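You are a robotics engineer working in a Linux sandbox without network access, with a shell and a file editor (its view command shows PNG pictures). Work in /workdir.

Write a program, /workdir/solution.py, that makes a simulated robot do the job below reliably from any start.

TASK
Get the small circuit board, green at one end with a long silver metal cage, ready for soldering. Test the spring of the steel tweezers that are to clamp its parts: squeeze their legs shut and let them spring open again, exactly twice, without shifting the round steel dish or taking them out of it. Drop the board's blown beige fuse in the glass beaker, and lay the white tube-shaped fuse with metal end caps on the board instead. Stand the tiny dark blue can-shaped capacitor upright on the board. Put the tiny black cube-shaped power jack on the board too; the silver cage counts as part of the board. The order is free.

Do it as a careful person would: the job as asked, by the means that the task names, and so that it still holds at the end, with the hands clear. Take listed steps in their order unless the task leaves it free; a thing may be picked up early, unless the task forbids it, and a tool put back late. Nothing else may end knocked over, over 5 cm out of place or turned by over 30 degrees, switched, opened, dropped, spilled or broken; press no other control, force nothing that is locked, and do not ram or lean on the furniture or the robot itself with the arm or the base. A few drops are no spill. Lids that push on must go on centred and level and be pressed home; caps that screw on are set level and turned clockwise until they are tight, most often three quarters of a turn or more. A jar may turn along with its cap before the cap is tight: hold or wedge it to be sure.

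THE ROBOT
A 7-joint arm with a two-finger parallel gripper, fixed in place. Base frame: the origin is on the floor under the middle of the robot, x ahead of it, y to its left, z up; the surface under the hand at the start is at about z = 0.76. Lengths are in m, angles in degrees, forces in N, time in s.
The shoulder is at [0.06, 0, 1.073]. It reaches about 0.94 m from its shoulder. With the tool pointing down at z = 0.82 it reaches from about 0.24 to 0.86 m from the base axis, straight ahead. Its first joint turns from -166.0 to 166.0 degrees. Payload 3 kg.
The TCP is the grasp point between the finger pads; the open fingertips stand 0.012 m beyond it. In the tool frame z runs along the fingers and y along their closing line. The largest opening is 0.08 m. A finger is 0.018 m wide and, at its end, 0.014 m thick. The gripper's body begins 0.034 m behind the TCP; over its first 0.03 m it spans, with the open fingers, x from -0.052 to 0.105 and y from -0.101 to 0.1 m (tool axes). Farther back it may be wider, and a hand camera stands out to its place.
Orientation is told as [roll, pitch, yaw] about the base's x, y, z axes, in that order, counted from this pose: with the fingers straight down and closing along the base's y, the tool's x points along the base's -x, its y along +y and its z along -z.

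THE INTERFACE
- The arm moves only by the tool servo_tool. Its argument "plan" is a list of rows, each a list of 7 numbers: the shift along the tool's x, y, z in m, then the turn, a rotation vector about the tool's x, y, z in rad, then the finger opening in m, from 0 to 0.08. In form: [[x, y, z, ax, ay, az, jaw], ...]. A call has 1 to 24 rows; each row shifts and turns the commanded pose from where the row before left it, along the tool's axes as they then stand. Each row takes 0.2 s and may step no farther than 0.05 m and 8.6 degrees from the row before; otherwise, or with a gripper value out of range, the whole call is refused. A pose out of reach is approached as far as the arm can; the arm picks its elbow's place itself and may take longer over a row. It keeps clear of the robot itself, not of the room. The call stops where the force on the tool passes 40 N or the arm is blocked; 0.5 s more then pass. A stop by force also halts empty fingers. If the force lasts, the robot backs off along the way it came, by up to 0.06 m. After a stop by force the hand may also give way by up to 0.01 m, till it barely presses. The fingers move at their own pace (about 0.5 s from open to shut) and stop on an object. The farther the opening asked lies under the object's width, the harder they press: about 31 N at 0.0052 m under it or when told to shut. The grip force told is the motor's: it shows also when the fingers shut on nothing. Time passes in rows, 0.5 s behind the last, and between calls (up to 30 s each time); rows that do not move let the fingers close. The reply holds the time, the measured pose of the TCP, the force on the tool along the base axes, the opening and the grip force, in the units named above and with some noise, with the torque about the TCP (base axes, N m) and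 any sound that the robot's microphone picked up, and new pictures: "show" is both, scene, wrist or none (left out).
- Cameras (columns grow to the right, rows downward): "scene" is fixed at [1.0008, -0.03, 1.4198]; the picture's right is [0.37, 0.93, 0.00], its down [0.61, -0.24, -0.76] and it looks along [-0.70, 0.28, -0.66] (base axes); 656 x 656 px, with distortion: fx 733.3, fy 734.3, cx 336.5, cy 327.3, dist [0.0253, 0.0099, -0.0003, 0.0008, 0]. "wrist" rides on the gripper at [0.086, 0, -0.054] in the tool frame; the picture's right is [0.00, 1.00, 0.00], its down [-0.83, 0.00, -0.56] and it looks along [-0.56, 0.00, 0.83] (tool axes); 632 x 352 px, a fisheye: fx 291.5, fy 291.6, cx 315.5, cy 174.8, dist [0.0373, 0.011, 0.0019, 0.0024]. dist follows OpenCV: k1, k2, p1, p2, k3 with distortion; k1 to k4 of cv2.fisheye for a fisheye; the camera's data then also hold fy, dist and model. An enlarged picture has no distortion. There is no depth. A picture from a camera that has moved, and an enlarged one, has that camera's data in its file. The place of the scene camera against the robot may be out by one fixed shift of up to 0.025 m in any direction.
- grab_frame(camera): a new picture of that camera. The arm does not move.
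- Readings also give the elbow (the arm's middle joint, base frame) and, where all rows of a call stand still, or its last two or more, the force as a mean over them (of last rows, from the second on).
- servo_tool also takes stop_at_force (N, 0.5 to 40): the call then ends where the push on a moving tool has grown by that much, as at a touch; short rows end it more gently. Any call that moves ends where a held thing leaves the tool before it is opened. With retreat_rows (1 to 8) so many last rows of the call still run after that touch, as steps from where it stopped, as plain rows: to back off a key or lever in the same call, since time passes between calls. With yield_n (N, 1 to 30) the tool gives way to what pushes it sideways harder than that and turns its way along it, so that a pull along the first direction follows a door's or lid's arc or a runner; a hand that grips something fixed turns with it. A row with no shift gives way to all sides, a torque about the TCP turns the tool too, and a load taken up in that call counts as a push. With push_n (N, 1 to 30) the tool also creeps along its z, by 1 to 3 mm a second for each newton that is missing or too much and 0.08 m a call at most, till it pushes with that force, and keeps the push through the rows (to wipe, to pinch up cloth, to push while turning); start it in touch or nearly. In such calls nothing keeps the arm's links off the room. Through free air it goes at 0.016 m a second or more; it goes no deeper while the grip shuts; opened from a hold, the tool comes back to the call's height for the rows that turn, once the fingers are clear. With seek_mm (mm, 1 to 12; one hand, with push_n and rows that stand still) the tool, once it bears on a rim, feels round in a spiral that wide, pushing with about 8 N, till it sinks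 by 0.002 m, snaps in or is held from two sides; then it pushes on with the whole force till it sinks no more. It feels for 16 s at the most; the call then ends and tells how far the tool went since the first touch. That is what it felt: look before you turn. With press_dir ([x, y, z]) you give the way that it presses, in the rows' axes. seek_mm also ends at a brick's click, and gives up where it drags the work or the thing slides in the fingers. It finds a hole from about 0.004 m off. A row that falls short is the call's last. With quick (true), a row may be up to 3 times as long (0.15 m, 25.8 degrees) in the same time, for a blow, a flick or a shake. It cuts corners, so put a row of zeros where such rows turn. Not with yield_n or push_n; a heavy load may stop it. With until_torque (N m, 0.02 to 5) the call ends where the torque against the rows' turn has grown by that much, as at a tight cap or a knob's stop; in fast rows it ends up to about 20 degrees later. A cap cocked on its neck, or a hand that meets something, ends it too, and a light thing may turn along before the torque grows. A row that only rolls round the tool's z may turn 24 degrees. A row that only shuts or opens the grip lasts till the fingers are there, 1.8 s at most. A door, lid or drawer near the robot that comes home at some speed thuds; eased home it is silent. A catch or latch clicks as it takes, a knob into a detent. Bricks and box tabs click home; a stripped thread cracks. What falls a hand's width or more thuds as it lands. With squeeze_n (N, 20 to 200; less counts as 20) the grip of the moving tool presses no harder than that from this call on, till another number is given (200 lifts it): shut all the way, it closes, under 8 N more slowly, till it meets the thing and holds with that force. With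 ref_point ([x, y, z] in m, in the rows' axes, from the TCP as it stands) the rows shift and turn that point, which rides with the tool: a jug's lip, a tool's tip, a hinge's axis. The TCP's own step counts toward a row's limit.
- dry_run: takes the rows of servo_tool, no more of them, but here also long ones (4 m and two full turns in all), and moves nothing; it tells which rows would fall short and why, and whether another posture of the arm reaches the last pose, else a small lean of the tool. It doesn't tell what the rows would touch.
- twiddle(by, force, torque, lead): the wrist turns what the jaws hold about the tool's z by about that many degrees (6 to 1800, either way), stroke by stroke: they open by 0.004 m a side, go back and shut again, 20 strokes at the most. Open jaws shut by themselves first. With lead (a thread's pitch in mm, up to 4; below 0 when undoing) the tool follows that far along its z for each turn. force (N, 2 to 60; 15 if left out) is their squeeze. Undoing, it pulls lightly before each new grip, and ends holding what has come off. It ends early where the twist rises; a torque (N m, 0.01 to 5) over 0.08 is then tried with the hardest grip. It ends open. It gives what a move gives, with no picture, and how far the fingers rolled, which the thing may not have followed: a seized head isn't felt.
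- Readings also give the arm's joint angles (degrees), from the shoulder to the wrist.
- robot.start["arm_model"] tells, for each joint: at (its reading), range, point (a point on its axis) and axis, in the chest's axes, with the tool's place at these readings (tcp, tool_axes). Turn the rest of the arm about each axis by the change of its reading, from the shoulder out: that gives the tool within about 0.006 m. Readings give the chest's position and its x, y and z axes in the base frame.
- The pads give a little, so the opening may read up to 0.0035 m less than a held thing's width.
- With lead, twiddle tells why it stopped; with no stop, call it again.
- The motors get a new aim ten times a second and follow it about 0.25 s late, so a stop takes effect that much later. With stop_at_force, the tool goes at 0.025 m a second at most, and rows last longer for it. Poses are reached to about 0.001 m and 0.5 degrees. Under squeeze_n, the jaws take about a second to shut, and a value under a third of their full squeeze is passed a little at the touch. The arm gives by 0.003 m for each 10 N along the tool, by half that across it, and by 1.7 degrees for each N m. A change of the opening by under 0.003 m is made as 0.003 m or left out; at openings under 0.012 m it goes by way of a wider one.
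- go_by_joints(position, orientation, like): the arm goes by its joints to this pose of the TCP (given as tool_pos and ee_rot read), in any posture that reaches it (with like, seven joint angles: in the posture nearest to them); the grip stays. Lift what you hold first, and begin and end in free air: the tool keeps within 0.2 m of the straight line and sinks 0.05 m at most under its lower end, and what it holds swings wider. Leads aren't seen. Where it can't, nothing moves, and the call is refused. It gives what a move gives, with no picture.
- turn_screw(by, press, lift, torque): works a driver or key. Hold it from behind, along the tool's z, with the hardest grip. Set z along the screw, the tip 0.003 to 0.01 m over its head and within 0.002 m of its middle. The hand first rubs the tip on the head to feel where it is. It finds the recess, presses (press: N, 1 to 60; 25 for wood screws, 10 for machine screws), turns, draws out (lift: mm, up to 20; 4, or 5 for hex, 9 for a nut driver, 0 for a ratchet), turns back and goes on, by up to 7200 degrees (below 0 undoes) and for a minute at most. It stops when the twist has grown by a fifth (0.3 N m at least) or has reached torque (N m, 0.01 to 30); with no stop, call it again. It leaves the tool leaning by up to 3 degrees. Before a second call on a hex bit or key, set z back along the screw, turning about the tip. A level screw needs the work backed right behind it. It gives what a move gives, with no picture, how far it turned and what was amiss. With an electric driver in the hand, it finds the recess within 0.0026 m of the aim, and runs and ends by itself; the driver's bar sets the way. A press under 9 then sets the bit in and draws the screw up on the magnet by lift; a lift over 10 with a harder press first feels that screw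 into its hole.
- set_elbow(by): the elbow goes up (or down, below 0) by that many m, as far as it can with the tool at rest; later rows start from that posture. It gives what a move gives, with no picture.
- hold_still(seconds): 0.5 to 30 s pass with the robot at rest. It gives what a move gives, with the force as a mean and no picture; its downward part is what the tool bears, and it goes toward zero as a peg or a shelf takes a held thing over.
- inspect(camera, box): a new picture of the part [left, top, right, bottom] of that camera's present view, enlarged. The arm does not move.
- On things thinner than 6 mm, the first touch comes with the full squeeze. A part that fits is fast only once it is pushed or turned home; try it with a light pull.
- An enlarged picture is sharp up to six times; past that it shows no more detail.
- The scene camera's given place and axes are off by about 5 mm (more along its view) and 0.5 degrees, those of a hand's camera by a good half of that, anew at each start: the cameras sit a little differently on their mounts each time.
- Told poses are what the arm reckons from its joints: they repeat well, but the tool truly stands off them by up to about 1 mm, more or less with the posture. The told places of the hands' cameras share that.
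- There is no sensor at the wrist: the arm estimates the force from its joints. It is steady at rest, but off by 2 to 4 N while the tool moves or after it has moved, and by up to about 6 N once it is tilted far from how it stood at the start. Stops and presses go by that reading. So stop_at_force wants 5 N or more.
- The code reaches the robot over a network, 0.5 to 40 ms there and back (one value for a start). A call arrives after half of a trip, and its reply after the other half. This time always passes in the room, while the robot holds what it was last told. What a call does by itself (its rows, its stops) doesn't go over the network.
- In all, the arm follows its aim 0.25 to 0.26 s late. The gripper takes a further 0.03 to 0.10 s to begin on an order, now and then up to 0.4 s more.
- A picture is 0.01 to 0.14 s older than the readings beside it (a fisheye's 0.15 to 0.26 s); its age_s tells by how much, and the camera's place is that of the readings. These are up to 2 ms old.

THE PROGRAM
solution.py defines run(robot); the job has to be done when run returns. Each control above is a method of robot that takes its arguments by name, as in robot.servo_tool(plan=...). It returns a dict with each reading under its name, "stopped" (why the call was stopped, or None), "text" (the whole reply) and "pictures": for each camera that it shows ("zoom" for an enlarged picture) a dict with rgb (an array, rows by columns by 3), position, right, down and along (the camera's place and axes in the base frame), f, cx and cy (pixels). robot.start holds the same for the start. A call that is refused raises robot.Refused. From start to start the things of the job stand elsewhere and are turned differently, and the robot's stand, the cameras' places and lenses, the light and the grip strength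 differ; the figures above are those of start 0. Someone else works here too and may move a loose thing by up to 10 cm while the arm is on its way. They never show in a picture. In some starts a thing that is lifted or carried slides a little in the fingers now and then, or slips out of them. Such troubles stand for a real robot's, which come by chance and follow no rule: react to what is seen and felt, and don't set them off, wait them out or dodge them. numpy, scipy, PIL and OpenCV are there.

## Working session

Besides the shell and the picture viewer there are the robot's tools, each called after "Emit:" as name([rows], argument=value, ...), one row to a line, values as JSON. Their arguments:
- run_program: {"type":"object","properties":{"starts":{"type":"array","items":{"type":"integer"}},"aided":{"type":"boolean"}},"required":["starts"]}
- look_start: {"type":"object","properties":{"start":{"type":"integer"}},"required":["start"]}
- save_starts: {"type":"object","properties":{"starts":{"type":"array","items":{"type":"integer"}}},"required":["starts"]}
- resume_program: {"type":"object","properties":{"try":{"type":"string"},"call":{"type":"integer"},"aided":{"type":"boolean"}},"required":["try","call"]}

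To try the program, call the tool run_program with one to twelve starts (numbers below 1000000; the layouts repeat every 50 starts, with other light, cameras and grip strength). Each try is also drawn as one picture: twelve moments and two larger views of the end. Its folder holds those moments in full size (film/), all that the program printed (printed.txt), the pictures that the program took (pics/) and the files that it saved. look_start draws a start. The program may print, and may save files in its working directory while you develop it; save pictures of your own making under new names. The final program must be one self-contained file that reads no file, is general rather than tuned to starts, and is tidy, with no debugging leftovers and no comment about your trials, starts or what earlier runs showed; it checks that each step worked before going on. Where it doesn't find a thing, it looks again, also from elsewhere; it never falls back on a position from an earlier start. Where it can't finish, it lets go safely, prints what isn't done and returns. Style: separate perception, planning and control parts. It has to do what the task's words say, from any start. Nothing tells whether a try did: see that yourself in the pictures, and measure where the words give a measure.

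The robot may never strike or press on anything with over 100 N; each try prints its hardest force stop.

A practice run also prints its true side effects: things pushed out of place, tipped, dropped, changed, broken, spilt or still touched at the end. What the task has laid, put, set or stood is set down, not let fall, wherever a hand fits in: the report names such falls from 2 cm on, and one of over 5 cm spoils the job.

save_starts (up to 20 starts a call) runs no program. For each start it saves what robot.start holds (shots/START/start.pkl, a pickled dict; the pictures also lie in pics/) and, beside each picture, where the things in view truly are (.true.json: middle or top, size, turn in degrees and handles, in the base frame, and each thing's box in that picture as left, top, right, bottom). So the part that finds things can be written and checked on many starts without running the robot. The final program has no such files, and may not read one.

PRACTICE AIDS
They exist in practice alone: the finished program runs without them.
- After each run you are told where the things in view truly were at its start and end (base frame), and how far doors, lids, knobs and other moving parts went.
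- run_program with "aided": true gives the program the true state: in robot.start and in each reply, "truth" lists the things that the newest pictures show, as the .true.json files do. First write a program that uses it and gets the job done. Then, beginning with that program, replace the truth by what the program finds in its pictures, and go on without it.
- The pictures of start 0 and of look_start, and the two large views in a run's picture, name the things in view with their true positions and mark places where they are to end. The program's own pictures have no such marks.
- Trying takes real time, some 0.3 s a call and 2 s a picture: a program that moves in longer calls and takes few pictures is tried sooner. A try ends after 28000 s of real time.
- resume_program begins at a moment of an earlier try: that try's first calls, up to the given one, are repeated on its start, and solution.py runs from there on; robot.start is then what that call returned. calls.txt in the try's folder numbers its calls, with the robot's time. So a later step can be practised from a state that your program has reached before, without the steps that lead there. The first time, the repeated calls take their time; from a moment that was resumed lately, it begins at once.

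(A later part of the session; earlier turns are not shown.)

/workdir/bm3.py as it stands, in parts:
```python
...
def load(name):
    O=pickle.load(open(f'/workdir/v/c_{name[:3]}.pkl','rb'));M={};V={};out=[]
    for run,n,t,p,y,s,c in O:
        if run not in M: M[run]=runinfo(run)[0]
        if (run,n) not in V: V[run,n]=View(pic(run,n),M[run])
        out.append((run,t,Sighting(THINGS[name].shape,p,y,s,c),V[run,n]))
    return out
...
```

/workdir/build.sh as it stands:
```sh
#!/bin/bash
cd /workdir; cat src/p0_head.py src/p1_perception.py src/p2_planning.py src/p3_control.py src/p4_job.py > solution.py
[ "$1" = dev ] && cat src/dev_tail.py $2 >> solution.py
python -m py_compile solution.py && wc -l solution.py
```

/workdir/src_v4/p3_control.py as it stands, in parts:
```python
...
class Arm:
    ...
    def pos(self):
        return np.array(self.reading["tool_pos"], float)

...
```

View /workdir/runs/030_start34/film.png

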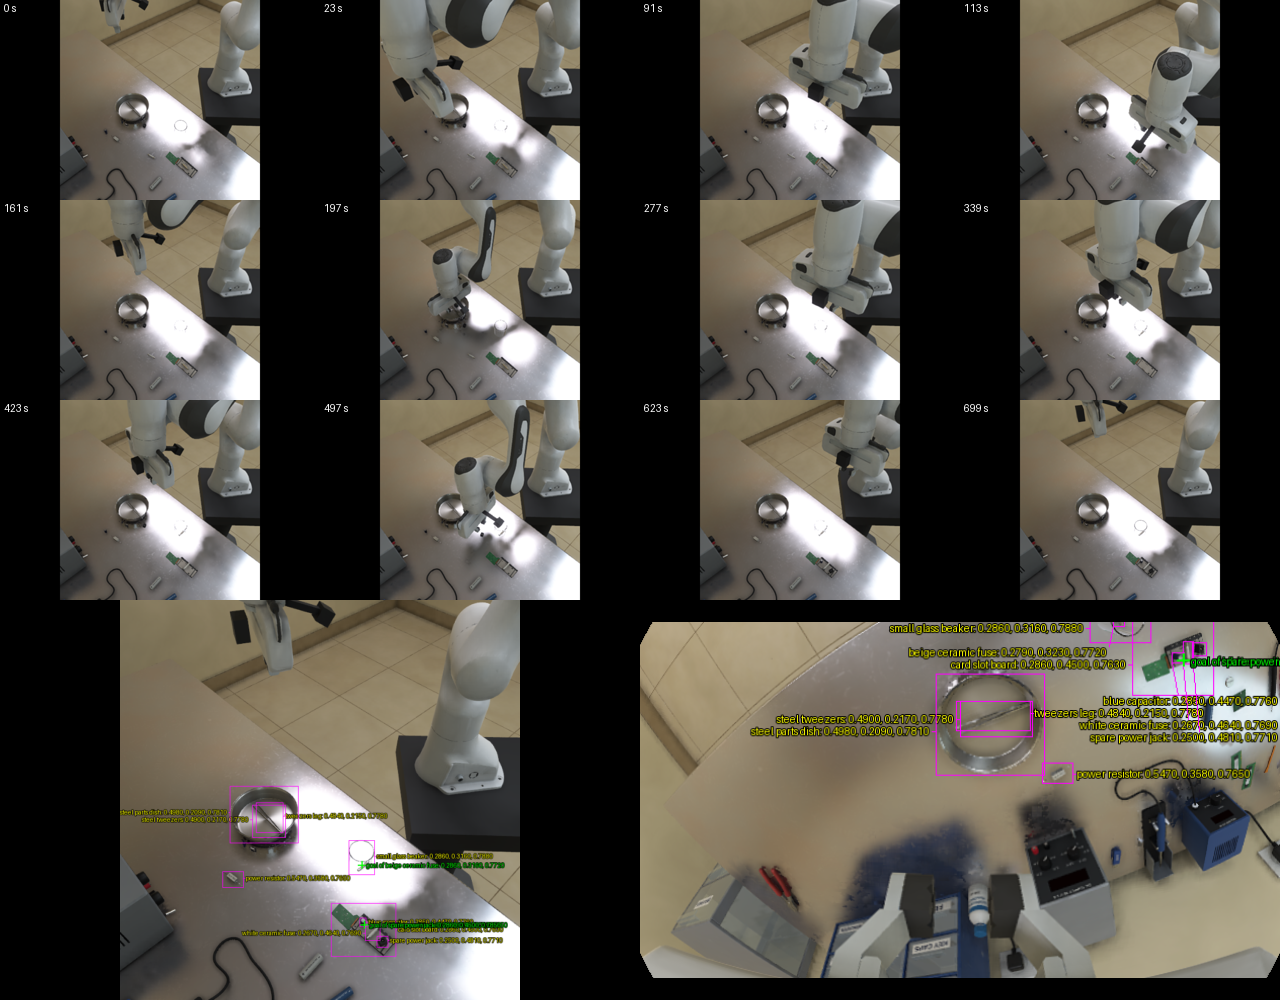

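```bash
cd /workdir; cat > solution.py <<'E'
def run(robot):
    s = robot.start
    print({k: s.get(k) for k in ("stopped", "tool_pos", "ee_rot", "opening", "wrist_force")})
E
```

```text
(no output)
```

Emit:
resume_program(try="030_start34", call=248)

```text
start 34: the program ran to its end; ended at 503 s after 0 calls; force stops 1, the hardest at 40 N; side effects: power jack is still touched; picture: runs/032_start34/film.png
truly, at the start (base frame, m): tweezers leg middle [0.484, 0.215, 0.778], turned to -0.0 degrees (shut 0.0, open 5.0); beige ceramic fuse middle [0.272, 0.464, 0.769], turned -45.0 degrees; small glass beaker middle [0.286, 0.316, 0.788], turned 134.0 degrees; blue capacitor middle [0.598, 0.322, 0.77], turned -36.0 degrees; card slot board middle [0.286, 0.45, 0.763], turned -45.0 degrees; white ceramic fuse middle [0.399, 0.426, 0.763], turned -28.0 degrees; spare power jack middle [0.438, 0.289, 0.765], turned 161.0 degrees; steel parts dish middle [0.498, 0.209, 0.781], turned -45.0 degrees; steel tweezers middle [0.49, 0.217, 0.778], turned -47.0 degrees
truly, at the end (base frame, m): tweezers leg middle [0.484, 0.215, 0.778], turned to -0.0 degrees (shut 0.0, open 5.0); small glass beaker middle [0.286, 0.316, 0.788], turned 134.0 degrees; blue capacitor middle [0.598, 0.322, 0.77], turned -36.0 degrees; card slot board middle [0.286, 0.45, 0.763], turned -45.0 degrees; white ceramic fuse middle [0.267, 0.464, 0.769], turned 45.0 degrees; spare power jack middle [0.361, 0.332, 0.765], turned 146.0 degrees; steel tweezers middle [0.49, 0.217, 0.778], turned -48.0 degrees; steel parts dish middle [0.498, 0.209, 0.781], turned -46.0 degrees; power resistor middle [0.547, 0.358, 0.765], turned -35.0 degrees; grey penlight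 cell middle [0.378, 0.528, 0.767], turned 49.0 degrees; blue penlight cell middle [0.328, 0.577, 0.767], turned 35.0 degrees; soldering iron cord middle [0.493, 0.564, 0.766]; coin cell middle [0.257, 0.591, 0.762], turned -45.0 degrees; supply power switch middle [0.644, 0.443, 0.784], turned to -0.0 degrees (shut 0.0, open 40.0); supply volts knob middle [0.656, 0.437, 0.826], turned to 0.0 degrees (shut 0.0, open 270.0); supply current limit knob middle [0.696, 0.397, 0.826], turned to 0.0 degrees (shut 0.0, open 270.0)
truly, parts that move: tweezers leg turns from 0 (shut) to 5 (open) degrees: -0 at the start, -0 to 5.3 on the way, -0 at the end; solder station heat knob turns from 0 (shut) to 180 (open) degrees: 0 at the start, 0 to 0 on the way, 0 at the end; supply volts knob turns from 0 (shut) to 270 (open) degrees: 0 at the start, 0 to 0 on the way, 0 at the end; supply current limit knob turns from 0 (shut) to 270 (open) degrees: 0 at the start, 0 to 0 on the way, 0 at the end; supply power switch turns from 0 (shut) to 40 (open) degrees: -0 at the start, -0 to -0 on the way, -0 at the end; top left parts cabinet drawer slides from 0 (shut) to 125 (open) mm: 0 at the start, 0 to 0 on the way, 0 at the end
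{'stopped': 'stopped in row 1: the force on the tool passed its limit at 40 N (the readings are from after the stop); the commanded pose is now the measured one', 'tool_pos': [0.3619, 0.3306, 0.7769], 'ee_rot': [0.2, 9.8, -31.4], 'opening': 0.013, 'wrist_force': [0.5, -0.1, 1.5]}
```

```bash
cd /workdir; ./build.sh; md5sum solution.py final_v4.py runs/030_start34/solution.py
```

```text
1685 solution.py
210e171a66741b0383ef7bb239e77ce1  solution.py
210e171a66741b0383ef7bb239e77ce1  final_v4.py
210e171a66741b0383ef7bb239e77ce1  runs/030_start34/solution.py
```

Emit:
run_program(starts=[40,41,42,43,44,45,46,47,48,49])

```text
start 40: the program ran to its end; ended at 4653 s after 2386 calls; force stops 10, the hardest at 44 N; side effects: capacitor tipped; picture: runs/033_start40/film.png
truly, at the start (base frame, m): tweezers leg middle [0.453, 0.263, 0.778], turned to -0.0 degrees (shut 0.0, open 5.0); beige ceramic fuse middle [0.478, 0.59, 0.769], turned -90.0 degrees; small glass beaker middle [0.381, 0.62, 0.788], turned -84.0 degrees; blue capacitor middle [0.634, 0.522, 0.77], turned 146.0 degrees; card slot board middle [0.478, 0.57, 0.763], turned -90.0 degrees; white ceramic fuse middle [0.664, 0.475, 0.763], turned 52.0 degrees; spare power jack middle [0.315, 0.476, 0.765], turned 158.0 degrees; steel tweezers middle [0.458, 0.261, 0.778], turned -92.0 degrees; steel parts dish middle [0.458, 0.25, 0.781], turned -90.0 degrees; power resistor middle [0.598, 0.32, 0.765], turned -80.0 degrees
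truly, at the end (base frame, m): tweezers leg middle [0.453, 0.263, 0.778], turned to -0.0 degrees (shut 0.0, open 5.0); beige ceramic fuse middle [0.386, 0.615, 0.772], turned -121.0 degrees; small glass beaker middle [0.381, 0.62, 0.788], turned -84.0 degrees; blue capacitor middle [0.472, 0.309, 0.765], turned -95.0 degrees; card slot board middle [0.479, 0.571, 0.763], turned -90.0 degrees; white ceramic fuse middle [0.476, 0.593, 0.769], turned -180.0 degrees; spare power jack middle [0.478, 0.622, 0.771], turned -135.0 degrees; steel tweezers middle [0.458, 0.261, 0.778], turned -93.0 degrees; steel parts dish middle [0.458, 0.25, 0.781], turned -91.0 degrees; power resistor middle [0.598, 0.32, 0.765], turned -80.0 degrees
truly, parts that move: tweezers leg turns from 0 (shut) to 5 (open) degrees: -0 at the start, -0 to 5.3 on the way, -0 at the end; supply volts knob turns from 0 (shut) to 270 (open) degrees: 0 at the start, 0 to 0 on the way, 0 at the end; supply current limit knob turns from 0 (shut) to 270 (open) degrees: 0 at the start, 0 to 0 on the way, 0 at the end; supply power switch turns from 0 (shut) to 40 (open) degrees: -0 at the start, -0 to -0 on the way, -0 at the end; top left parts cabinet drawer slides from 0 (shut) to 125 (open) mm: 0 at the start, 0 to 0 on the way, 0 at the end; middle left parts cabinet drawer slides from 0 (shut) to 125 (open) mm: 0 at the start, 0 to 0 on the way, 0 at the end; top middle parts cabinet drawer slides from 0 (shut) to 125 (open) mm: 0 at the start, 0 to 0 on the way, 0 at the end; top right parts cabinet drawer slides from 0 (shut) to 125 (open) mm: 0 at the start, 0 to 0 on the way, 0 at the end
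Trouble in move_part: stopped in row 13: the held thing left the tool; the commanded pose is now the measured one
Lost sight of the capacitor; looking again.
Trouble in move_part: the jaws did not close on the capacitor
Trouble in move_part: the capacitor is nowhere to be seen
Trouble in check_parts: stopped in row 18: the force on the tool passed its limit at 40 N (the readings are from after the stop); the commanded pose is now the measured one
Trouble in check_parts: stopped in row 18: the force on the tool passed its limit at 40 N (the readings are from after the stop); the commanded pose is now the measured one
Trouble in check_parts: stopped in row 18: the force on the tool passed its limit at 40 N (the readings are from after the stop); the commanded pose is now the measured one
Trouble in check_parts: stopped in row 18: the force on the tool passed its limit at 40 N (the readings are from after the stop); the commanded pose is now the measured one
Trouble in check_parts: stopped in row 20: the force on the tool passed its limit at 44 N (the readings are from after the stop); the commanded pose is now the measured one
Trouble in move_part: the hand has no free way to the capacitor
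Lost sight of the capacitor; looking again.
Trouble in move_part: the capacitor is nowhere to be seen
Trouble in check_parts: stopped in row 18: the force on the tool passed its limit at 40 N (the readings are from after the stop); the commanded pose is now the measured one
Trouble in check_parts: stopped in row 18: the force on the tool passed its limit at 40 N (the readings are from after the stop); the commanded pose is now the measured one
Trouble in check_parts: stopped in row 18: the force on the tool passed its limit at 42 N (the readings are from after the stop); the commanded pose is now the measured one
Trouble in check_parts: stopped in row 20: the force on the tool passed its limit at 40 N (the readings are from after the stop); the commanded pose is now the measured one
Trouble in check_parts: stopped in row 20: the force on the tool passed its limit at 40 N (the readings are from after the stop); the commanded pose is now the measured one
Trouble in move_part: the hand came down on something
Lost sight of the capacitor; looking again.
Trouble in move_part: the capacitor is nowhere to be seen
Not done: the capacitor is not in place at the board.

start 41: the program ran to its end; ended at 596 s after 310 calls; force stops 0; side effects: none; picture: runs/033_start41/film.png
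truly, at the start (base frame, m): tweezers leg middle [0.5, -0.287, 0.778], turned to -0.0 degrees (shut 0.0, open 5.0); beige ceramic fuse middle [0.526, 0.04, 0.769], turned -90.0 degrees; small glass beaker middle [0.454, 0.125, 0.788], turned -20.0 degrees; blue capacitor middle [0.707, -0.189, 0.77], turned 134.0 degrees; card slot board middle [0.526, 0.02, 0.763], turned -90.0 degrees; white ceramic fuse middle [0.712, 0.086, 0.763], turned -128.0 degrees; spare power jack middle [0.428, -0.136, 0.765], turned 100.0 degrees; grey penlight cell middle [0.646, 0.01, 0.767], turned 4.0 degrees; blue penlight cell middle [0.646, 0.08, 0.767], turned -10.0 degrees; coin cell middle [0.606, 0.14, 0.762], turned -90.0 degrees; spare processor chip middle [0.651, 0.165, 0.762], turned -84.0 degrees; steel tweezers middle [0.506, -0.289, 0.778], turned -92.0 degrees; power resistor middle [0.646, -0.23, 0.765], turned -80.0 degrees; soldering iron cord middle [0.797, 0.0, 0.766]; steel parts dish middle [0.506, -0.3, 0.781], turned -90.0 degrees; black test probe middle [0.696, 0.309, 0.765], turned 179.0 degrees
truly, at the end (base frame, m): tweezers leg middle [0.5, -0.287, 0.778], turned to -0.0 degrees (shut 0.0, open 5.0); small glass beaker middle [0.454, 0.125, 0.788], turned -20.0 degrees; blue capacitor middle [0.523, 0.018, 0.776], turned -141.0 degrees; card slot board middle [0.526, 0.02, 0.763], turned -90.0 degrees; white ceramic fuse middle [0.523, 0.043, 0.769], turned 180.0 degrees; spare power jack middle [0.52, 0.066, 0.771], turned -75.0 degrees; steel tweezers middle [0.506, -0.289, 0.778], turned -93.0 degrees; steel parts dish middle [0.506, -0.3, 0.781], turned -90.0 degrees; power resistor middle [0.646, -0.23, 0.765], turned -80.0 degrees
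truly, parts that move: tweezers leg turns from 0 (shut) to 5 (open) degrees: -0 at the start, -0 to 5.3 on the way, -0 at the end; supply volts knob turns from 0 (shut) to 270 (open) degrees: 0 at the start, 0 to 0 on the way, 0 at the end; supply power switch turns from 0 (shut) to 40 (open) degrees: -0 at the start, -0 to -0 on the way, -0 at the end; supply current limit knob turns from 0 (shut) to 270 (open) degrees: 0 at the start, 0 to 0 on the way, 0 at the end; solder station heat knob turns from 0 (shut) to 180 (open) degrees: 0 at the start, 0 to 0 on the way, 0 at the end
The board is ready for soldering.

start 42: the program ran to its end; ended at 626 s after 328 calls; force stops 0; side effects: none; picture: runs/033_start42/film.png
truly, at the start (base frame, m): tweezers leg middle [0.709, 0.131, 0.778], turned to -0.0 degrees (shut 0.0, open 5.0); beige ceramic fuse middle [0.496, 0.38, 0.769], turned -45.0 degrees; small glass beaker middle [0.378, 0.371, 0.788], turned 155.0 degrees; blue capacitor middle [0.689, 0.328, 0.77], turned 128.0 degrees; card slot board middle [0.511, 0.366, 0.763], turned -45.0 degrees; white ceramic fuse middle [0.754, 0.402, 0.763], turned 90.0 degrees; spare power jack middle [0.472, 0.236, 0.765], turned -41.0 degrees; black test lead middle [0.131, 0.709, 0.767]; red test lead plug middle [0.047, 0.718, 0.794], turned -46.0 degrees; coin cell middle [0.482, 0.508, 0.762], turned -45.0 degrees; black test lead plug middle [0.034, 0.732, 0.794], turned -46.0 degrees; black test probe middle [0.309, 0.746, 0.765], turned -136.0 degrees; red test lead middle [0.101, 0.768, 0.779]; multimeter dial middle [0.064, 0.765, 0.79], turned to 0.0 degrees (shut 0.0, open 144.0); spare processor chip middle [0.496, 0.557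, 0.762], turned -39.0 degrees; red test probe middle [0.284, 0.771, 0.765], turned -136.0 degrees
truly, at the end (base frame, m): tweezers leg middle [0.709, 0.131, 0.778], turned to -0.0 degrees (shut 0.0, open 5.0); beige ceramic fuse middle [0.379, 0.371, 0.772], turned -135.0 degrees; small glass beaker middle [0.378, 0.371, 0.788], turned 155.0 degrees; blue capacitor middle [0.511, 0.363, 0.776], turned 72.0 degrees; card slot board middle [0.511, 0.367, 0.763], turned -45.0 degrees; white ceramic fuse middle [0.493, 0.381, 0.769], turned 45.0 degrees; spare power jack middle [0.475, 0.398, 0.771], turned -120.0 degrees; steel tweezers middle [0.715, 0.134, 0.778], turned -48.0 degrees; steel parts dish middle [0.723, 0.126, 0.781], turned -45.0 degrees
truly, parts that move: tweezers leg turns from 0 (shut) to 5 (open) degrees: -0 at the start, -0 to 5.3 on the way, -0 at the end; multimeter dial turns from 0 (shut) to 144 (open) degrees: 0 at the start, 0 to 0 on the way, 0 at the end; solder station heat knob turns from 0 (shut) to 180 (open) degrees: 0 at the start, 0 to 0 on the way, 0 at the end; supply volts knob turns from 0 (shut) to 270 (open) degrees: 0 at the start, 0 to 0 on the way, 0 at the end; supply current limit knob turns from 0 (shut) to 270 (open) degrees: 0 at the start, 0 to 0 on the way, 0 at the end; supply power switch turns from 0 (shut) to 40 (open) degrees: -0 at the start, -0 to -0 on the way, -0 at the end
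The board is ready for soldering.

start 43: the program ran to its end; ended at 585 s after 309 calls; force stops 0; side effects: none; picture: runs/033_start43/film.png
truly, at the start (base frame, m): tweezers leg middle [0.714, 0.127, 0.778], turned to -0.0 degrees (shut 0.0, open 5.0); beige ceramic fuse middle [0.501, 0.376, 0.769], turned -45.0 degrees; small glass beaker middle [0.322, 0.482, 0.788], turned -70.0 degrees; blue capacitor middle [0.785, 0.307, 0.77], turned 144.0 degrees; card slot board middle [0.515, 0.362, 0.763], turned -45.0 degrees; white ceramic fuse middle [0.829, 0.273, 0.763], turned -177.0 degrees; spare power jack middle [0.477, 0.217, 0.765], turned -37.0 degrees
truly, at the end (base frame, m): tweezers leg middle [0.714, 0.127, 0.778], turned to -0.0 degrees (shut 0.0, open 5.0); small glass beaker middle [0.322, 0.482, 0.788], turned -70.0 degrees; blue capacitor middle [0.512, 0.359, 0.776], turned 94.0 degrees; card slot board middle [0.515, 0.362, 0.763], turned -45.0 degrees; white ceramic fuse middle [0.497, 0.376, 0.769], turned -135.0 degrees; spare power jack middle [0.478, 0.394, 0.771], turned -120.0 degrees
truly, parts that move: tweezers leg turns from 0 (shut) to 5 (open) degrees: -0 at the start, -0 to 5.3 on the way, -0 at the end; multimeter dial turns from 0 (shut) to 144 (open) degrees: 0 at the start, 0 to 0 on the way, 0 at the end; supply volts knob turns from 0 (shut) to 270 (open) degrees: 0 at the start, 0 to 0 on the way, 0 at the end; supply power switch turns from 0 (shut) to 40 (open) degrees: -0 at the start, -0 to -0 on the way, -0 at the end; supply current limit knob turns from 0 (shut) to 270 (open) degrees: 0 at the start, 0 to 0 on the way, 0 at the end; top left parts cabinet drawer slides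 from 0 (shut) to 125 (open) mm: 0 at the start, 0 to 0 on the way, 0 at the end; solder station heat knob turns from 0 (shut) to 180 (open) degrees: 0 at the start, 0 to 0 on the way, 0 at the end; middle left parts cabinet drawer slides from 0 (shut) to 125 (open) mm: 0 at the start, 0 to 0 on the way, 0 at the end
The board is ready for soldering.

start 44: the program ran to its end; ended at 637 s after 345 calls; force stops 0; side effects: none; picture: runs/033_start44/film.png
truly, at the start (base frame, m): tweezers leg middle [0.622, 0.148, 0.778], turned to -0.0 degrees (shut 0.0, open 5.0); beige ceramic fuse middle [0.409, 0.397, 0.769], turned -45.0 degrees; small glass beaker middle [0.455, 0.231, 0.788], turned 12.0 degrees; blue capacitor middle [0.542, 0.334, 0.77], turned 152.0 degrees; card slot board middle [0.423, 0.383, 0.763], turned -45.0 degrees; white ceramic fuse middle [0.478, 0.479, 0.763], turned -145.0 degrees; spare power jack middle [0.376, 0.294, 0.765], turned -35.0 degrees; coin cell middle [0.395, 0.525, 0.762], turned -45.0 degrees; blue penlight cell middle [0.465, 0.511, 0.767], turned 35.0 degrees; spare processor chip middle [0.409, 0.574, 0.762], turned -39.0 degrees; grey penlight cell middle [0.515, 0.461, 0.767], turned 49.0 degrees; soldering iron cord middle [0.528, 0.599, 0.766]; supply volts knob middle [0.691, 0.472, 0.826], turned to 0.0 degrees (shut 0.0, open 270.0)
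truly, at the end (base frame, m): tweezers leg middle [0.622, 0.149, 0.778], turned to -0.0 degrees (shut 0.0, open 5.0); beige ceramic fuse middle [0.454, 0.233, 0.772], turned -149.0 degrees; small glass beaker middle [0.455, 0.231, 0.788], turned 12.0 degrees; blue capacitor middle [0.422, 0.381, 0.776], turned -76.0 degrees; card slot board middle [0.423, 0.383, 0.763], turned -45.0 degrees; white ceramic fuse middle [0.404, 0.397, 0.769], turned -135.0 degrees; spare power jack middle [0.387, 0.415, 0.771], turned 105.0 degrees; coin cell middle [0.395, 0.525, 0.762], turned -45.0 degrees; grey penlight cell middle [0.515, 0.461, 0.767], turned 49.0 degrees; blue penlight cell middle [0.465, 0.511, 0.767], turned 35.0 degrees; spare processor chip middle [0.409, 0.574, 0.762], turned -39.0 degrees
truly, parts that move: tweezers leg turns from 0 (shut) to 5 (open) degrees: -0 at the start, -0 to 5.3 on the way, -0 at the end; supply volts knob turns from 0 (shut) to 270 (open) degrees: 0 at the start, 0 to 0 on the way, 0 at the end; multimeter dial turns from 0 (shut) to 144 (open) degrees: 0 at the start, 0 to 0 on the way, 0 at the end; brush slider slides from 0 (shut) to 19 (open) mm: 0 at the start, 0 to 0 on the way, 0 at the end; solder station heat knob turns from 0 (shut) to 180 (open) degrees: 0 at the start, 0 to 0 on the way, 0 at the end; supply current limit knob turns from 0 (shut) to 270 (open) degrees: 0 at the start, 0 to 0 on the way, 0 at the end; supply power switch turns from 0 (shut) to 40 (open) degrees: -0 at the start, -0 to -0 on the way, -0 at the end
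Trouble in move_part: stopped in row 7: the held thing left the tool; the commanded pose is now the measured one
The board is ready for soldering.

start 45: the program ran to its end; ended at 593 s after 310 calls; force stops 0; side effects: none; picture: runs/033_start45/film.png
truly, at the start (base frame, m): tweezers leg middle [0.585, 0.256, 0.778], turned to -0.0 degrees (shut 0.0, open 5.0); beige ceramic fuse middle [0.372, 0.505, 0.769], turned -45.0 degrees; small glass beaker middle [0.283, 0.409, 0.788], turned -73.0 degrees; blue capacitor middle [0.711, 0.282, 0.77], turned 34.0 degrees; card slot board middle [0.386, 0.491, 0.763], turned -45.0 degrees; white ceramic fuse middle [0.522, 0.483, 0.763], turned 180.0 degrees; spare power jack middle [0.468, 0.368, 0.765], turned 128.0 degrees; steel tweezers middle [0.591, 0.258, 0.778], turned -47.0 degrees; steel parts dish middle [0.598, 0.251, 0.781], turned -45.0 degrees
truly, at the end (base frame, m): tweezers leg middle [0.585, 0.256, 0.778], turned to -0.0 degrees (shut 0.0, open 5.0); small glass beaker middle [0.283, 0.409, 0.788], turned -73.0 degrees; blue capacitor middle [0.388, 0.485, 0.776], turned -2.0 degrees; card slot board middle [0.386, 0.491, 0.763], turned -45.0 degrees; white ceramic fuse middle [0.368, 0.505, 0.769], turned -135.0 degrees; spare power jack middle [0.35, 0.523, 0.771], turned 120.0 degrees; steel tweezers middle [0.59, 0.259, 0.778], turned -48.0 degrees; steel parts dish middle [0.598, 0.251, 0.781], turned -46.0 degrees
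truly, parts that move: tweezers leg turns from 0 (shut) to 5 (open) degrees: -0 at the start, -0 to 5.3 on the way, -0 at the end; supply volts knob turns from 0 (shut) to 270 (open) degrees: 0 at the start, 0 to 0 on the way, 0 at the end; supply current limit knob turns from 0 (shut) to 270 (open) degrees: 0 at the start, 0 to 0 on the way, 0 at the end; supply power switch turns from 0 (shut) to 40 (open) degrees: -0 at the start, -0 to -0 on the way, -0 at the end; multimeter dial turns from 0 (shut) to 144 (open) degrees: 0 at the start, 0 to 0 on the way, 0 at the end; solder station heat knob turns from 0 (shut) to 180 (open) degrees: 0 at the start, 0 to 0 on the way, 0 at the end
The board is ready for soldering.

start 46: the program ran to its end; ended at 581 s after 308 calls; force stops 0; side effects: none; picture: runs/033_start46/film.png
truly, at the start (base frame, m): tweezers leg middle [0.642, 0.057, 0.778], turned to -0.0 degrees (shut 0.0, open 5.0); beige ceramic fuse middle [0.429, 0.306, 0.769], turned -45.0 degrees; small glass beaker middle [0.168, 0.356, 0.788], turned -104.0 degrees; blue capacitor middle [0.789, 0.255, 0.77], turned -87.0 degrees; card slot board middle [0.443, 0.292, 0.763], turned -45.0 degrees; white ceramic fuse middle [0.775, 0.195, 0.763], turned -179.0 degrees; spare power jack middle [0.428, 0.142, 0.765], turned 21.0 degrees; steel tweezers middle [0.648, 0.059, 0.778], turned -47.0 degrees; steel parts dish middle [0.656, 0.052, 0.781], turned -45.0 degrees
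truly, at the end (base frame, m): tweezers leg middle [0.642, 0.058, 0.778], turned to -0.0 degrees (shut 0.0, open 5.0); small glass beaker middle [0.168, 0.356, 0.788], turned -104.0 degrees; blue capacitor middle [0.442, 0.289, 0.776], turned -136.0 degrees; card slot board middle [0.443, 0.292, 0.763], turned -45.0 degrees; white ceramic fuse middle [0.424, 0.306, 0.769], turned -135.0 degrees; spare power jack middle [0.405, 0.322, 0.771], turned -30.0 degrees; grey penlight cell middle [0.535, 0.37, 0.767], turned 49.0 degrees; steel tweezers middle [0.648, 0.06, 0.778], turned -49.0 degrees; steel parts dish middle [0.656, 0.052, 0.781], turned -46.0 degrees; blue penlight cell middle [0.486, 0.419, 0.767], turned 35.0 degrees; coin cell middle [0.415, 0.433, 0.762], turned -45.0 degrees; power resistor middle [0.705, 0.2, 0.765], turned -35.0 degrees; supply current limit knob middle [0.696, 0.397, 0.826], turned to 0.0 degrees (shut 0.0, open 270.0); supply volts knob middle [0.656, 0.437, 0.826], turned to 0.0 degrees (shut 0.0, open 270.0)
truly, parts that move: tweezers leg turns from 0 (shut) to 5 (open) degrees: -0 at the start, -0 to 5.3 on the way, -0 at the end; solder station heat knob turns from 0 (shut) to 180 (open) degrees: 0 at the start, 0 to 0 on the way, 0 at the end; multimeter dial turns from 0 (shut) to 144 (open) degrees: 0 at the start, 0 to 0 on the way, 0 at the end; supply volts knob turns from 0 (shut) to 270 (open) degrees: 0 at the start, 0 to 0 on the way, 0 at the end; supply power switch turns from 0 (shut) to 40 (open) degrees: -0 at the start, -0 to -0 on the way, -0 at the end; supply current limit knob turns from 0 (shut) to 270 (open) degrees: 0 at the start, 0 to 0 on the way, 0 at the end; top left parts cabinet drawer slides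 from 0 (shut) to 125 (open) mm: 0 at the start, 0 to 0 on the way, 0 at the end; middle left parts cabinet drawer slides from 0 (shut) to 125 (open) mm: 0 at the start, 0 to 0 on the way, 0 at the end
The board is ready for soldering.

start 47: the program ran to its end; ended at 643 s after 331 calls; force stops 0; side effects: none; picture: runs/033_start47/film.png
truly, at the start (base frame, m): tweezers leg middle [0.518, 0.252, 0.778], turned to -0.0 degrees (shut 0.0, open 5.0); beige ceramic fuse middle [0.305, 0.501, 0.769], turned -45.0 degrees; small glass beaker middle [0.165, 0.407, 0.788], turned 50.0 degrees; blue capacitor middle [0.649, 0.463, 0.77], turned -147.0 degrees; card slot board middle [0.319, 0.487, 0.763], turned -45.0 degrees; white ceramic fuse middle [0.63, 0.34, 0.763], turned -180.0 degrees; spare power jack middle [0.321, 0.371, 0.765], turned 95.0 degrees; steel tweezers middle [0.524, 0.254, 0.778], turned -47.0 degrees; steel parts dish middle [0.532, 0.246, 0.781], turned -45.0 degrees; power resistor middle [0.581, 0.395, 0.765], turned -35.0 degrees
truly, at the end (base frame, m): tweezers leg middle [0.518, 0.252, 0.778], turned to -0.0 degrees (shut 0.0, open 5.0); small glass beaker middle [0.165, 0.407, 0.788], turned 50.0 degrees; blue capacitor middle [0.32, 0.482, 0.776], turned -62.0 degrees; card slot board middle [0.32, 0.487, 0.763], turned -45.0 degrees; white ceramic fuse middle [0.301, 0.499, 0.769], turned -135.0 degrees; spare power jack middle [0.284, 0.518, 0.771], turned -150.0 degrees; steel tweezers middle [0.524, 0.255, 0.778], turned -48.0 degrees; steel parts dish middle [0.532, 0.247, 0.781], turned -46.0 degrees; power resistor middle [0.581, 0.395, 0.765], turned -35.0 degrees
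truly, parts that move: tweezers leg turns from 0 (shut) to 5 (open) degrees: -0 at the start, -0 to 5.3 on the way, -0 at the end; multimeter dial turns from 0 (shut) to 144 (open) degrees: 0 at the start, 0 to 0 on the way, 0 at the end; supply volts knob turns from 0 (shut) to 270 (open) degrees: 0 at the start, 0 to 0 on the way, 0 at the end; supply power switch turns from 0 (shut) to 40 (open) degrees: -0 at the start, -0 to -0 on the way, -0 at the end; supply current limit knob turns from 0 (shut) to 270 (open) degrees: 0 at the start, 0 to 0 on the way, 0 at the end; solder station heat knob turns from 0 (shut) to 180 (open) degrees: 0 at the start, 0 to 0 on the way, 0 at the end
Lost sight of the capacitor; looking again.
The board is ready for soldering.

start 48: the program ran to its end; ended at 692 s after 366 calls; force stops 0; side effects: none; picture: runs/033_start48/film.png
truly, at the start (base frame, m): tweezers leg middle [0.623, 0.147, 0.778], turned to -0.0 degrees (shut 0.0, open 5.0); beige ceramic fuse middle [0.41, 0.396, 0.769], turned -45.0 degrees; small glass beaker middle [0.202, 0.359, 0.788], turned -172.0 degrees; blue capacitor middle [0.46, 0.419, 0.77], turned -129.0 degrees; card slot board middle [0.424, 0.382, 0.763], turned -45.0 degrees; white ceramic fuse middle [0.791, 0.3, 0.763], turned 112.0 degrees; spare power jack middle [0.358, 0.171, 0.765], turned 83.0 degrees; coin cell middle [0.396, 0.523, 0.762], turned -45.0 degrees; blue penlight cell middle [0.467, 0.509, 0.767], turned 35.0 degrees; grey penlight cell middle [0.516, 0.46, 0.767], turned 49.0 degrees; spare processor chip middle [0.41, 0.573, 0.762], turned -39.0 degrees; soldering iron cord middle [0.528, 0.599, 0.766]; supply volts knob middle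 [0.691, 0.472, 0.826], turned to 0.0 degrees (shut 0.0, open 270.0)
truly, at the end (base frame, m): tweezers leg middle [0.623, 0.147, 0.778], turned to -0.0 degrees (shut 0.0, open 5.0); beige ceramic fuse middle [0.196, 0.363, 0.772], turned -121.0 degrees; small glass beaker middle [0.202, 0.359, 0.788], turned -172.0 degrees; blue capacitor middle [0.422, 0.378, 0.776], turned 161.0 degrees; card slot board middle [0.424, 0.382, 0.763], turned -45.0 degrees; white ceramic fuse middle [0.407, 0.395, 0.769], turned -136.0 degrees; spare power jack middle [0.389, 0.412, 0.771], turned -149.0 degrees; steel tweezers middle [0.629, 0.15, 0.778], turned -48.0 degrees; steel parts dish middle [0.637, 0.142, 0.781], turned -46.0 degrees
truly, parts that move: tweezers leg turns from 0 (shut) to 5 (open) degrees: -0 at the start, -0 to 5.3 on the way, -0 at the end; supply volts knob turns from 0 (shut) to 270 (open) degrees: 0 at the start, 0 to 0 on the way, 0 at the end; solder station heat knob turns from 0 (shut) to 180 (open) degrees: 0 at the start, 0 to 0 on the way, 0 at the end; supply current limit knob turns from 0 (shut) to 270 (open) degrees: 0 at the start, 0 to 0 on the way, 0 at the end; supply power switch turns from 0 (shut) to 40 (open) degrees: -0 at the start, -0 to -0 on the way, -0 at the end; top left parts cabinet drawer slides from 0 (shut) to 125 (open) mm: 0 at the start, 0 to 0 on the way, 0 at the end; middle left parts cabinet drawer slides from 0 (shut) to 125 (open) mm: 0 at the start, 0 to 0 on the way, 0 at the end
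Lost sight of the white fuse; looking again.
Trouble in move_part: the hand came down on something
The board is ready for soldering.

start 49: the program ran to its end; ended at 585 s after 307 calls; force stops 1, the hardest at 40 N; side effects: none; picture: runs/033_start49/film.png
truly, at the start (base frame, m): tweezers leg middle [0.678, 0.092, 0.778], turned to -0.0 degrees (shut 0.0, open 5.0); beige ceramic fuse middle [0.465, 0.342, 0.769], turned -45.0 degrees; small glass beaker middle [0.311, 0.369, 0.788], turned -91.0 degrees; blue capacitor middle [0.661, 0.194, 0.77], turned 179.0 degrees; card slot board middle [0.479, 0.327, 0.763], turned -45.0 degrees; white ceramic fuse middle [0.769, 0.318, 0.763], turned -134.0 degrees; spare power jack middle [0.379, 0.206, 0.765], turned -32.0 degrees; coin cell middle [0.45, 0.469, 0.762], turned -45.0 degrees; blue penlight cell middle [0.521, 0.455, 0.767], turned 35.0 degrees; spare processor chip middle [0.465, 0.518, 0.762], turned -39.0 degrees; grey penlight cell middle [0.571, 0.405, 0.767], turned 49.0 degrees
truly, at the end (base frame, m): tweezers leg middle [0.678, 0.093, 0.778], turned to -0.0 degrees (shut 0.0, open 5.0); beige ceramic fuse middle [0.313, 0.368, 0.772], turned 45.0 degrees; small glass beaker middle [0.311, 0.369, 0.788], turned -91.0 degrees; blue capacitor middle [0.476, 0.324, 0.776], turned -151.0 degrees; card slot board middle [0.479, 0.327, 0.763], turned -45.0 degrees; white ceramic fuse middle [0.462, 0.341, 0.769], turned -136.0 degrees; spare power jack middle [0.442, 0.358, 0.771], turned -120.0 degrees; coin cell middle [0.45, 0.469, 0.762], turned -45.0 degrees; grey penlight cell middle [0.571, 0.405, 0.767], turned 49.0 degrees; blue penlight cell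 middle [0.521, 0.455, 0.767], turned 35.0 degrees; spare processor chip middle [0.465, 0.518, 0.762], turned -39.0 degrees
truly, parts that move: tweezers leg turns from 0 (shut) to 5 (open) degrees: -0 at the start, -0 to 5.3 on the way, -0 at the end; multimeter dial turns from 0 (shut) to 144 (open) degrees: 0 at the start, 0 to 0 on the way, 0 at the end; solder station heat knob turns from 0 (shut) to 180 (open) degrees: 0 at the start, 0 to 0 on the way, 0 at the end; supply volts knob turns from 0 (shut) to 270 (open) degrees: 0 at the start, 0 to 0 on the way, 0 at the end; supply current limit knob turns from 0 (shut) to 270 (open) degrees: 0 at the start, 0 to 0 on the way, 0 at the end; supply power switch turns from 0 (shut) to 40 (open) degrees: -0 at the start, -0 to -0 on the way, -0 at the end; top left parts cabinet drawer slides from 0 (shut) to 125 (open) mm: 0 at the start, 0 to 0 on the way, 0 at the end
The board is ready for soldering.
```

View /workdir/runs/033_start40/film.png

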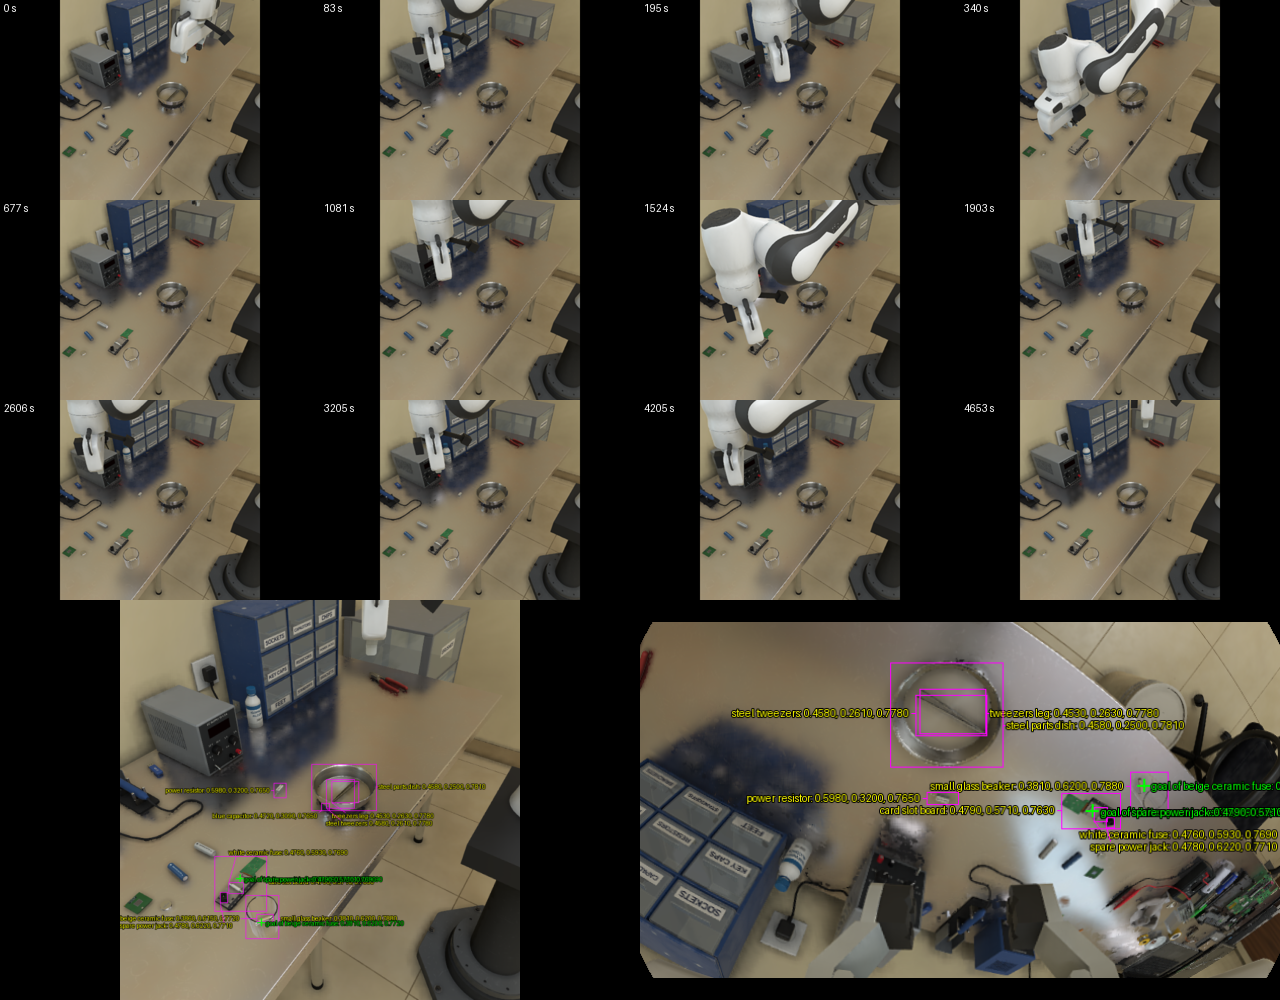

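```bash
cd /workdir; ls runs/033_start40/film; ls runs/033_start40/pics | wc -l; cat > t28.py <<'E'
import json,glob,os,sys,numpy as np
run=sys.argv[1];a,b=int(sys.argv[2]),int(sys.argv[3])
C=[l.split() for l in open(f'runs/{run}/calls.txt')]
ins=[(int(c[0]),c[1]) for c in C if len(c)>3 and c[3]=='inspect']
P=sorted(glob.glob(f'runs/{run}/pics/*zoom*.json'),key=lambda p:int(os.path.basename(p).split('_')[0]))
print(len(ins),len(P))
last=None
for (k,t),p in zip(ins,P):
    if a<=k<=b:
        j=json.load(open(p));pos=np.array(j['position']);al=np.array(j['along']);hit=pos+al*(0.77-pos[2])/al[2]
        if last is None or np.linalg.norm(hit-last)>0.012: print(k,t,os.path.basename(p)[:4],'cam',np.round(pos,2),'at',np.round(hit[:2],3))
        last=hit
E
python t28.py 033_start40 225 760 | cut -c1-70 | paste - - | head -60
```

```text
00_0s.png
01_83s.png
02_195s.png
03_340s.png
04_677s.png
05_1081s.png
06_1524s.png
07_1903s.png
08_2606s.png
09_3205s.png
10_4205s.png
11_4653s.png
2624
907 907	228 439.6 260_ cam [0.42 0.54 1.03] at [0.523 0.686]
230 444.9 262_ cam [0.53 0.54 1.03] at [0.433 0.689]	232 459.5 265_ cam [0.52 0.43 1.12] at [0.706 0.581]
235 461.7 268_ cam [0.48 0.42 1.12] at [0.662 0.571]	238 464.2 271_ cam [0.51 0.47 1.12] at [0.694 0.622]
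241 466.6 274_ cam [0.56 0.4  1.12] at [0.745 0.556]	246 476.2 279_ cam [0.57 0.47 0.94] at [0.657 0.542]
248 479.4 281_ cam [0.57 0.47 0.89] at [0.628 0.518]	258 496.3 292_ cam [0.37 0.41 1.12] at [0.529 0.584]
261 498.4 295_ cam [0.33 0.39 1.12] at [0.488 0.567]	263 502.3 297_ cam [0.39 0.43 1.17] at [0.573 0.629]
265 504.6 299_ cam [0.35 0.38 1.09] at [0.497 0.545]	267 509.7 301_ cam [0.47 0.48 1.12] at [0.636 0.648]
270 511.9 305_ cam [0.43 0.46 1.12] at [0.596 0.632]	273 515.8 308_ cam [0.45 0.52 1.12] at [0.623 0.691]
276 518.1 311_ cam [0.51 0.45 1.12] at [0.676 0.626]	279 524.2 314_ cam [0.39 0.48 1.12] at [0.548 0.658]
282 526.4 317_ cam [0.35 0.46 1.12] at [0.506 0.641]	284 531.2 319_ cam [0.4  0.51 1.12] at [0.542 0.696]
287 533.4 322_ cam [0.36 0.49 1.12] at [0.505 0.677]	290 542.9 326_ cam [ 0.27 -0.08  1.17] at [ 0.528 -0.164]
292 546.2 328_ cam [0.27 0.07 1.17] at [0.535 0.14 ]	294 549.6 330_ cam [0.19 0.2  1.17] at [0.381 0.4  ]
296 552.9 332_ cam [0.06 0.28 1.17] at [0.109 0.542]	298 556.7 334_ cam [0.11 0.57 1.17] at [0.168 0.837]
300 560.4 336_ cam [0.34 0.47 1.17] at [0.493 0.696]	302 564.1 338_ cam [0.5  0.3  1.17] at [0.735 0.434]
304 567.9 340_ cam [0.58 0.07 1.17] at [0.845 0.1  ]	306 571.6 343_ cam [ 0.55 -0.17  1.17] at [ 0.815 -0.255]
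308 592.2 345_ cam [0.68 0.07 1.12] at [0.918 0.091]	311 594.4 348_ cam [0.64 0.08 1.12] at [0.877 0.107]
314 598.3 351_ cam [0.7  0.11 1.12] at [0.935 0.137]	317 600.7 354_ cam [0.7  0.02 1.12] at [0.935 0.048]
320 608.2 358_ cam [ 0.47 -0.28  1.12] at [ 0.676 -0.398]	323 610.4 361_ cam [ 0.45 -0.24  1.12] at [ 0.653 -0.362]
325 616.9 363_ cam [0.69 0.07 1.12] at [0.928 0.099]	328 619.0 366_ cam [0.65 0.09 1.12] at [0.886 0.116]
331 622.9 369_ cam [0.71 0.11 1.12] at [0.944 0.142]	334 625.3 372_ cam [0.71 0.03 1.12] at [0.946 0.053]
337 632.3 375_ cam [ 0.37 -0.21  1.12] at [0.483 0.005]	339 635.6 377_ cam [ 0.42 -0.04  1.12] at [0.441 0.198]
341 639.0 379_ cam [0.4  0.13 1.12] at [0.324 0.359]	343 642.3 382_ cam [0.31 0.28 1.12] at [0.146 0.458]
345 645.7 384_ cam [0.17 0.39 1.12] at [-0.052  0.482]	347 649.8 386_ cam [-0.    0.42  1.12] at [-0.243  0.417]
349 653.1 388_ cam [0.04 0.62 1.12] at [-0.2    0.635]	351 656.5 390_ cam [0.21 0.58 1.12] at [-0.02   0.663]
353 659.8 392_ cam [0.36 0.51 1.12] at [0.163 0.644]	355 663.2 394_ cam [0.48 0.39 1.12] at [0.337 0.574]
357 666.5 396_ cam [0.57 0.24 1.12] at [0.48  0.457]	359 669.9 398_ cam [0.62 0.07 1.12] at [0.588 0.309]
361 673.2 400_ cam [ 0.61 -0.1   1.12] at [0.652 0.136]	363 676.6 403_ cam [ 0.56 -0.27  1.12] at [ 0.662 -0.05 ]
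365 681.3 405_ cam [ 0.63 -0.21  1.12] at [ 0.853 -0.284]	367 684.9 407_ cam [ 0.66 -0.05  1.12] at [ 0.896 -0.069]
369 688.4 409_ cam [0.65 0.11 1.12] at [0.886 0.151]	371 692.0 411_ cam [0.61 0.26 1.12] at [0.821 0.361]
373 695.5 413_ cam [0.52 0.4  1.12] at [0.712 0.548]	375 699.1 415_ cam [0.41 0.52 1.12] at [0.559 0.705]
377 702.6 417_ cam [0.27 0.6  1.12] at [0.371 0.816]	379 706.1 419_ cam [0.12 0.65 1.12] at [0.163 0.885]
382 745.4 423_ cam [ 0.76 -0.17  1.12] at [0.814 0.057]	385 747.6 426_ cam [ 0.73 -0.21  1.12] at [0.782 0.021]
388 755.8 429_ cam [0.6  0.45 1.12] at [0.454 0.645]	391 758.0 432_ cam [0.6  0.41 1.12] at [0.459 0.6  ]
394 761.9 435_ cam [0.55 0.45 1.12] at [0.409 0.634]	397 764.3 438_ cam [0.62 0.49 1.12] at [0.479 0.681]
402 778.6 443_ cam [0.61 0.63 0.96] at [0.563 0.634]	406 787.8 448_ cam [0.45 0.49 1.12] at [0.613 0.665]
409 790.0 451_ cam [0.41 0.47 1.12] at [0.572 0.648]	411 794.0 453_ cam [0.44 0.48 1.17] at [0.629 0.681]
413 796.3 455_ cam [0.46 0.5  1.09] at [0.612 0.664]	415 802.8 457_ cam [0.46 0.48 1.12] at [0.631 0.649]
418 804.9 460_ cam [0.42 0.46 1.12] at [0.589 0.634]	421 808.9 463_ cam [0.45 0.52 1.12] at [0.612 0.692]
424 811.3 466_ cam [0.5  0.46 1.12] at [0.671 0.627]	430 827.5 473_ cam [0.61 0.63 0.96] at [0.565 0.633]
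432 830.8 475_ cam [0.63 0.63 0.91] at [0.597 0.63 ]	440 848.9 483_ cam [0.45 0.49 1.12] at [0.617 0.667]
443 851.1 486_ cam [0.41 0.47 1.12] at [0.573 0.648]	446 855.0 489_ cam [0.44 0.53 1.12] at [0.601 0.709]
449 857.4 492_ cam [0.49 0.47 1.12] at [0.656 0.642]	452 863.6 495_ cam [0.45 0.48 1.17] at [0.631 0.681]
454 865.9 497_ cam [0.46 0.5  1.09] at [0.614 0.663]	456 872.6 500_ cam [0.47 0.48 1.12] at [0.635 0.651]
459 874.8 503_ cam [0.43 0.46 1.12] at [0.594 0.634]	462 878.8 506_ cam [0.45 0.52 1.12] at [0.622 0.693]
465 881.1 509_ cam [0.51 0.46 1.12] at [0.675 0.625]	468 887.7 512_ cam [0.39 0.47 1.12] at [0.547 0.658]
471 889.9 515_ cam [0.35 0.46 1.12] at [0.505 0.642]	473 895.5 517_ cam [0.4  0.51 1.12] at [0.544 0.694]
476 897.7 520_ cam [0.36 0.49 1.12] at [0.504 0.679]	479 907.0 523_ cam [ 0.27 -0.08  1.17] at [ 0.525 -0.165]
481 910.4 525_ cam [0.27 0.07 1.17] at [0.533 0.14 ]	483 913.7 527_ cam [0.19 0.2  1.17] at [0.381 0.399]
485 917.1 529_ cam [0.06 0.27 1.17] at [0.109 0.542]	487 920.8 532_ cam [0.12 0.57 1.17] at [0.169 0.838]
489 924.6 534_ cam [0.34 0.47 1.17] at [0.491 0.694]	491 928.3 536_ cam [0.5  0.3  1.17] at [0.734 0.432]
493 932.1 538_ cam [0.58 0.07 1.17] at [0.846 0.101]	495 935.8 540_ cam [ 0.56 -0.17  1.17] at [ 0.814 -0.254]
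497 962.4 542_ cam [0.68 0.07 1.12] at [0.923 0.091]	500 964.6 545_ cam [0.64 0.08 1.12] at [0.878 0.107]
503 967.7 548_ cam [0.7  0.11 1.12] at [0.932 0.134]	506 970.1 552_ cam [0.7  0.02 1.12] at [0.937 0.047]
509 982.3 555_ cam [ 0.75 -0.05  1.12] at [0.811 0.185]	512 984.5 558_ cam [ 0.72 -0.08  1.12] at [0.781 0.149]
514 990.3 560_ cam [0.67 0.07 1.17] at [0.939 0.093]	516 992.7 562_ cam [0.69 0.07 1.09] at [0.907 0.089]
518 999.1 564_ cam [0.69 0.07 1.12] at [0.921 0.093]	521 1001.3 567_ cam [0.64 0.08 1.12] at [0.878 0.106]
524 1005.8 570_ cam [0.7  0.11 1.12] at [0.94  0.134]	527 1008.1 573_ cam [0.7  0.02 1.12] at [0.939 0.048]
530 1019.5 576_ cam [0.73 0.2  1.12] at [ 0.831 -0.018]	533 1021.6 580_ cam [0.73 0.24 1.12] at [0.831 0.026]
535 1028.4 582_ cam [0.67 0.07 1.17] at [0.938 0.095]	537 1030.7 584_ cam [0.69 0.07 1.09] at [0.905 0.09 ]
539 1037.1 586_ cam [0.68 0.07 1.12] at [0.922 0.092]	542 1039.2 589_ cam [0.64 0.08 1.12] at [0.879 0.105]
```

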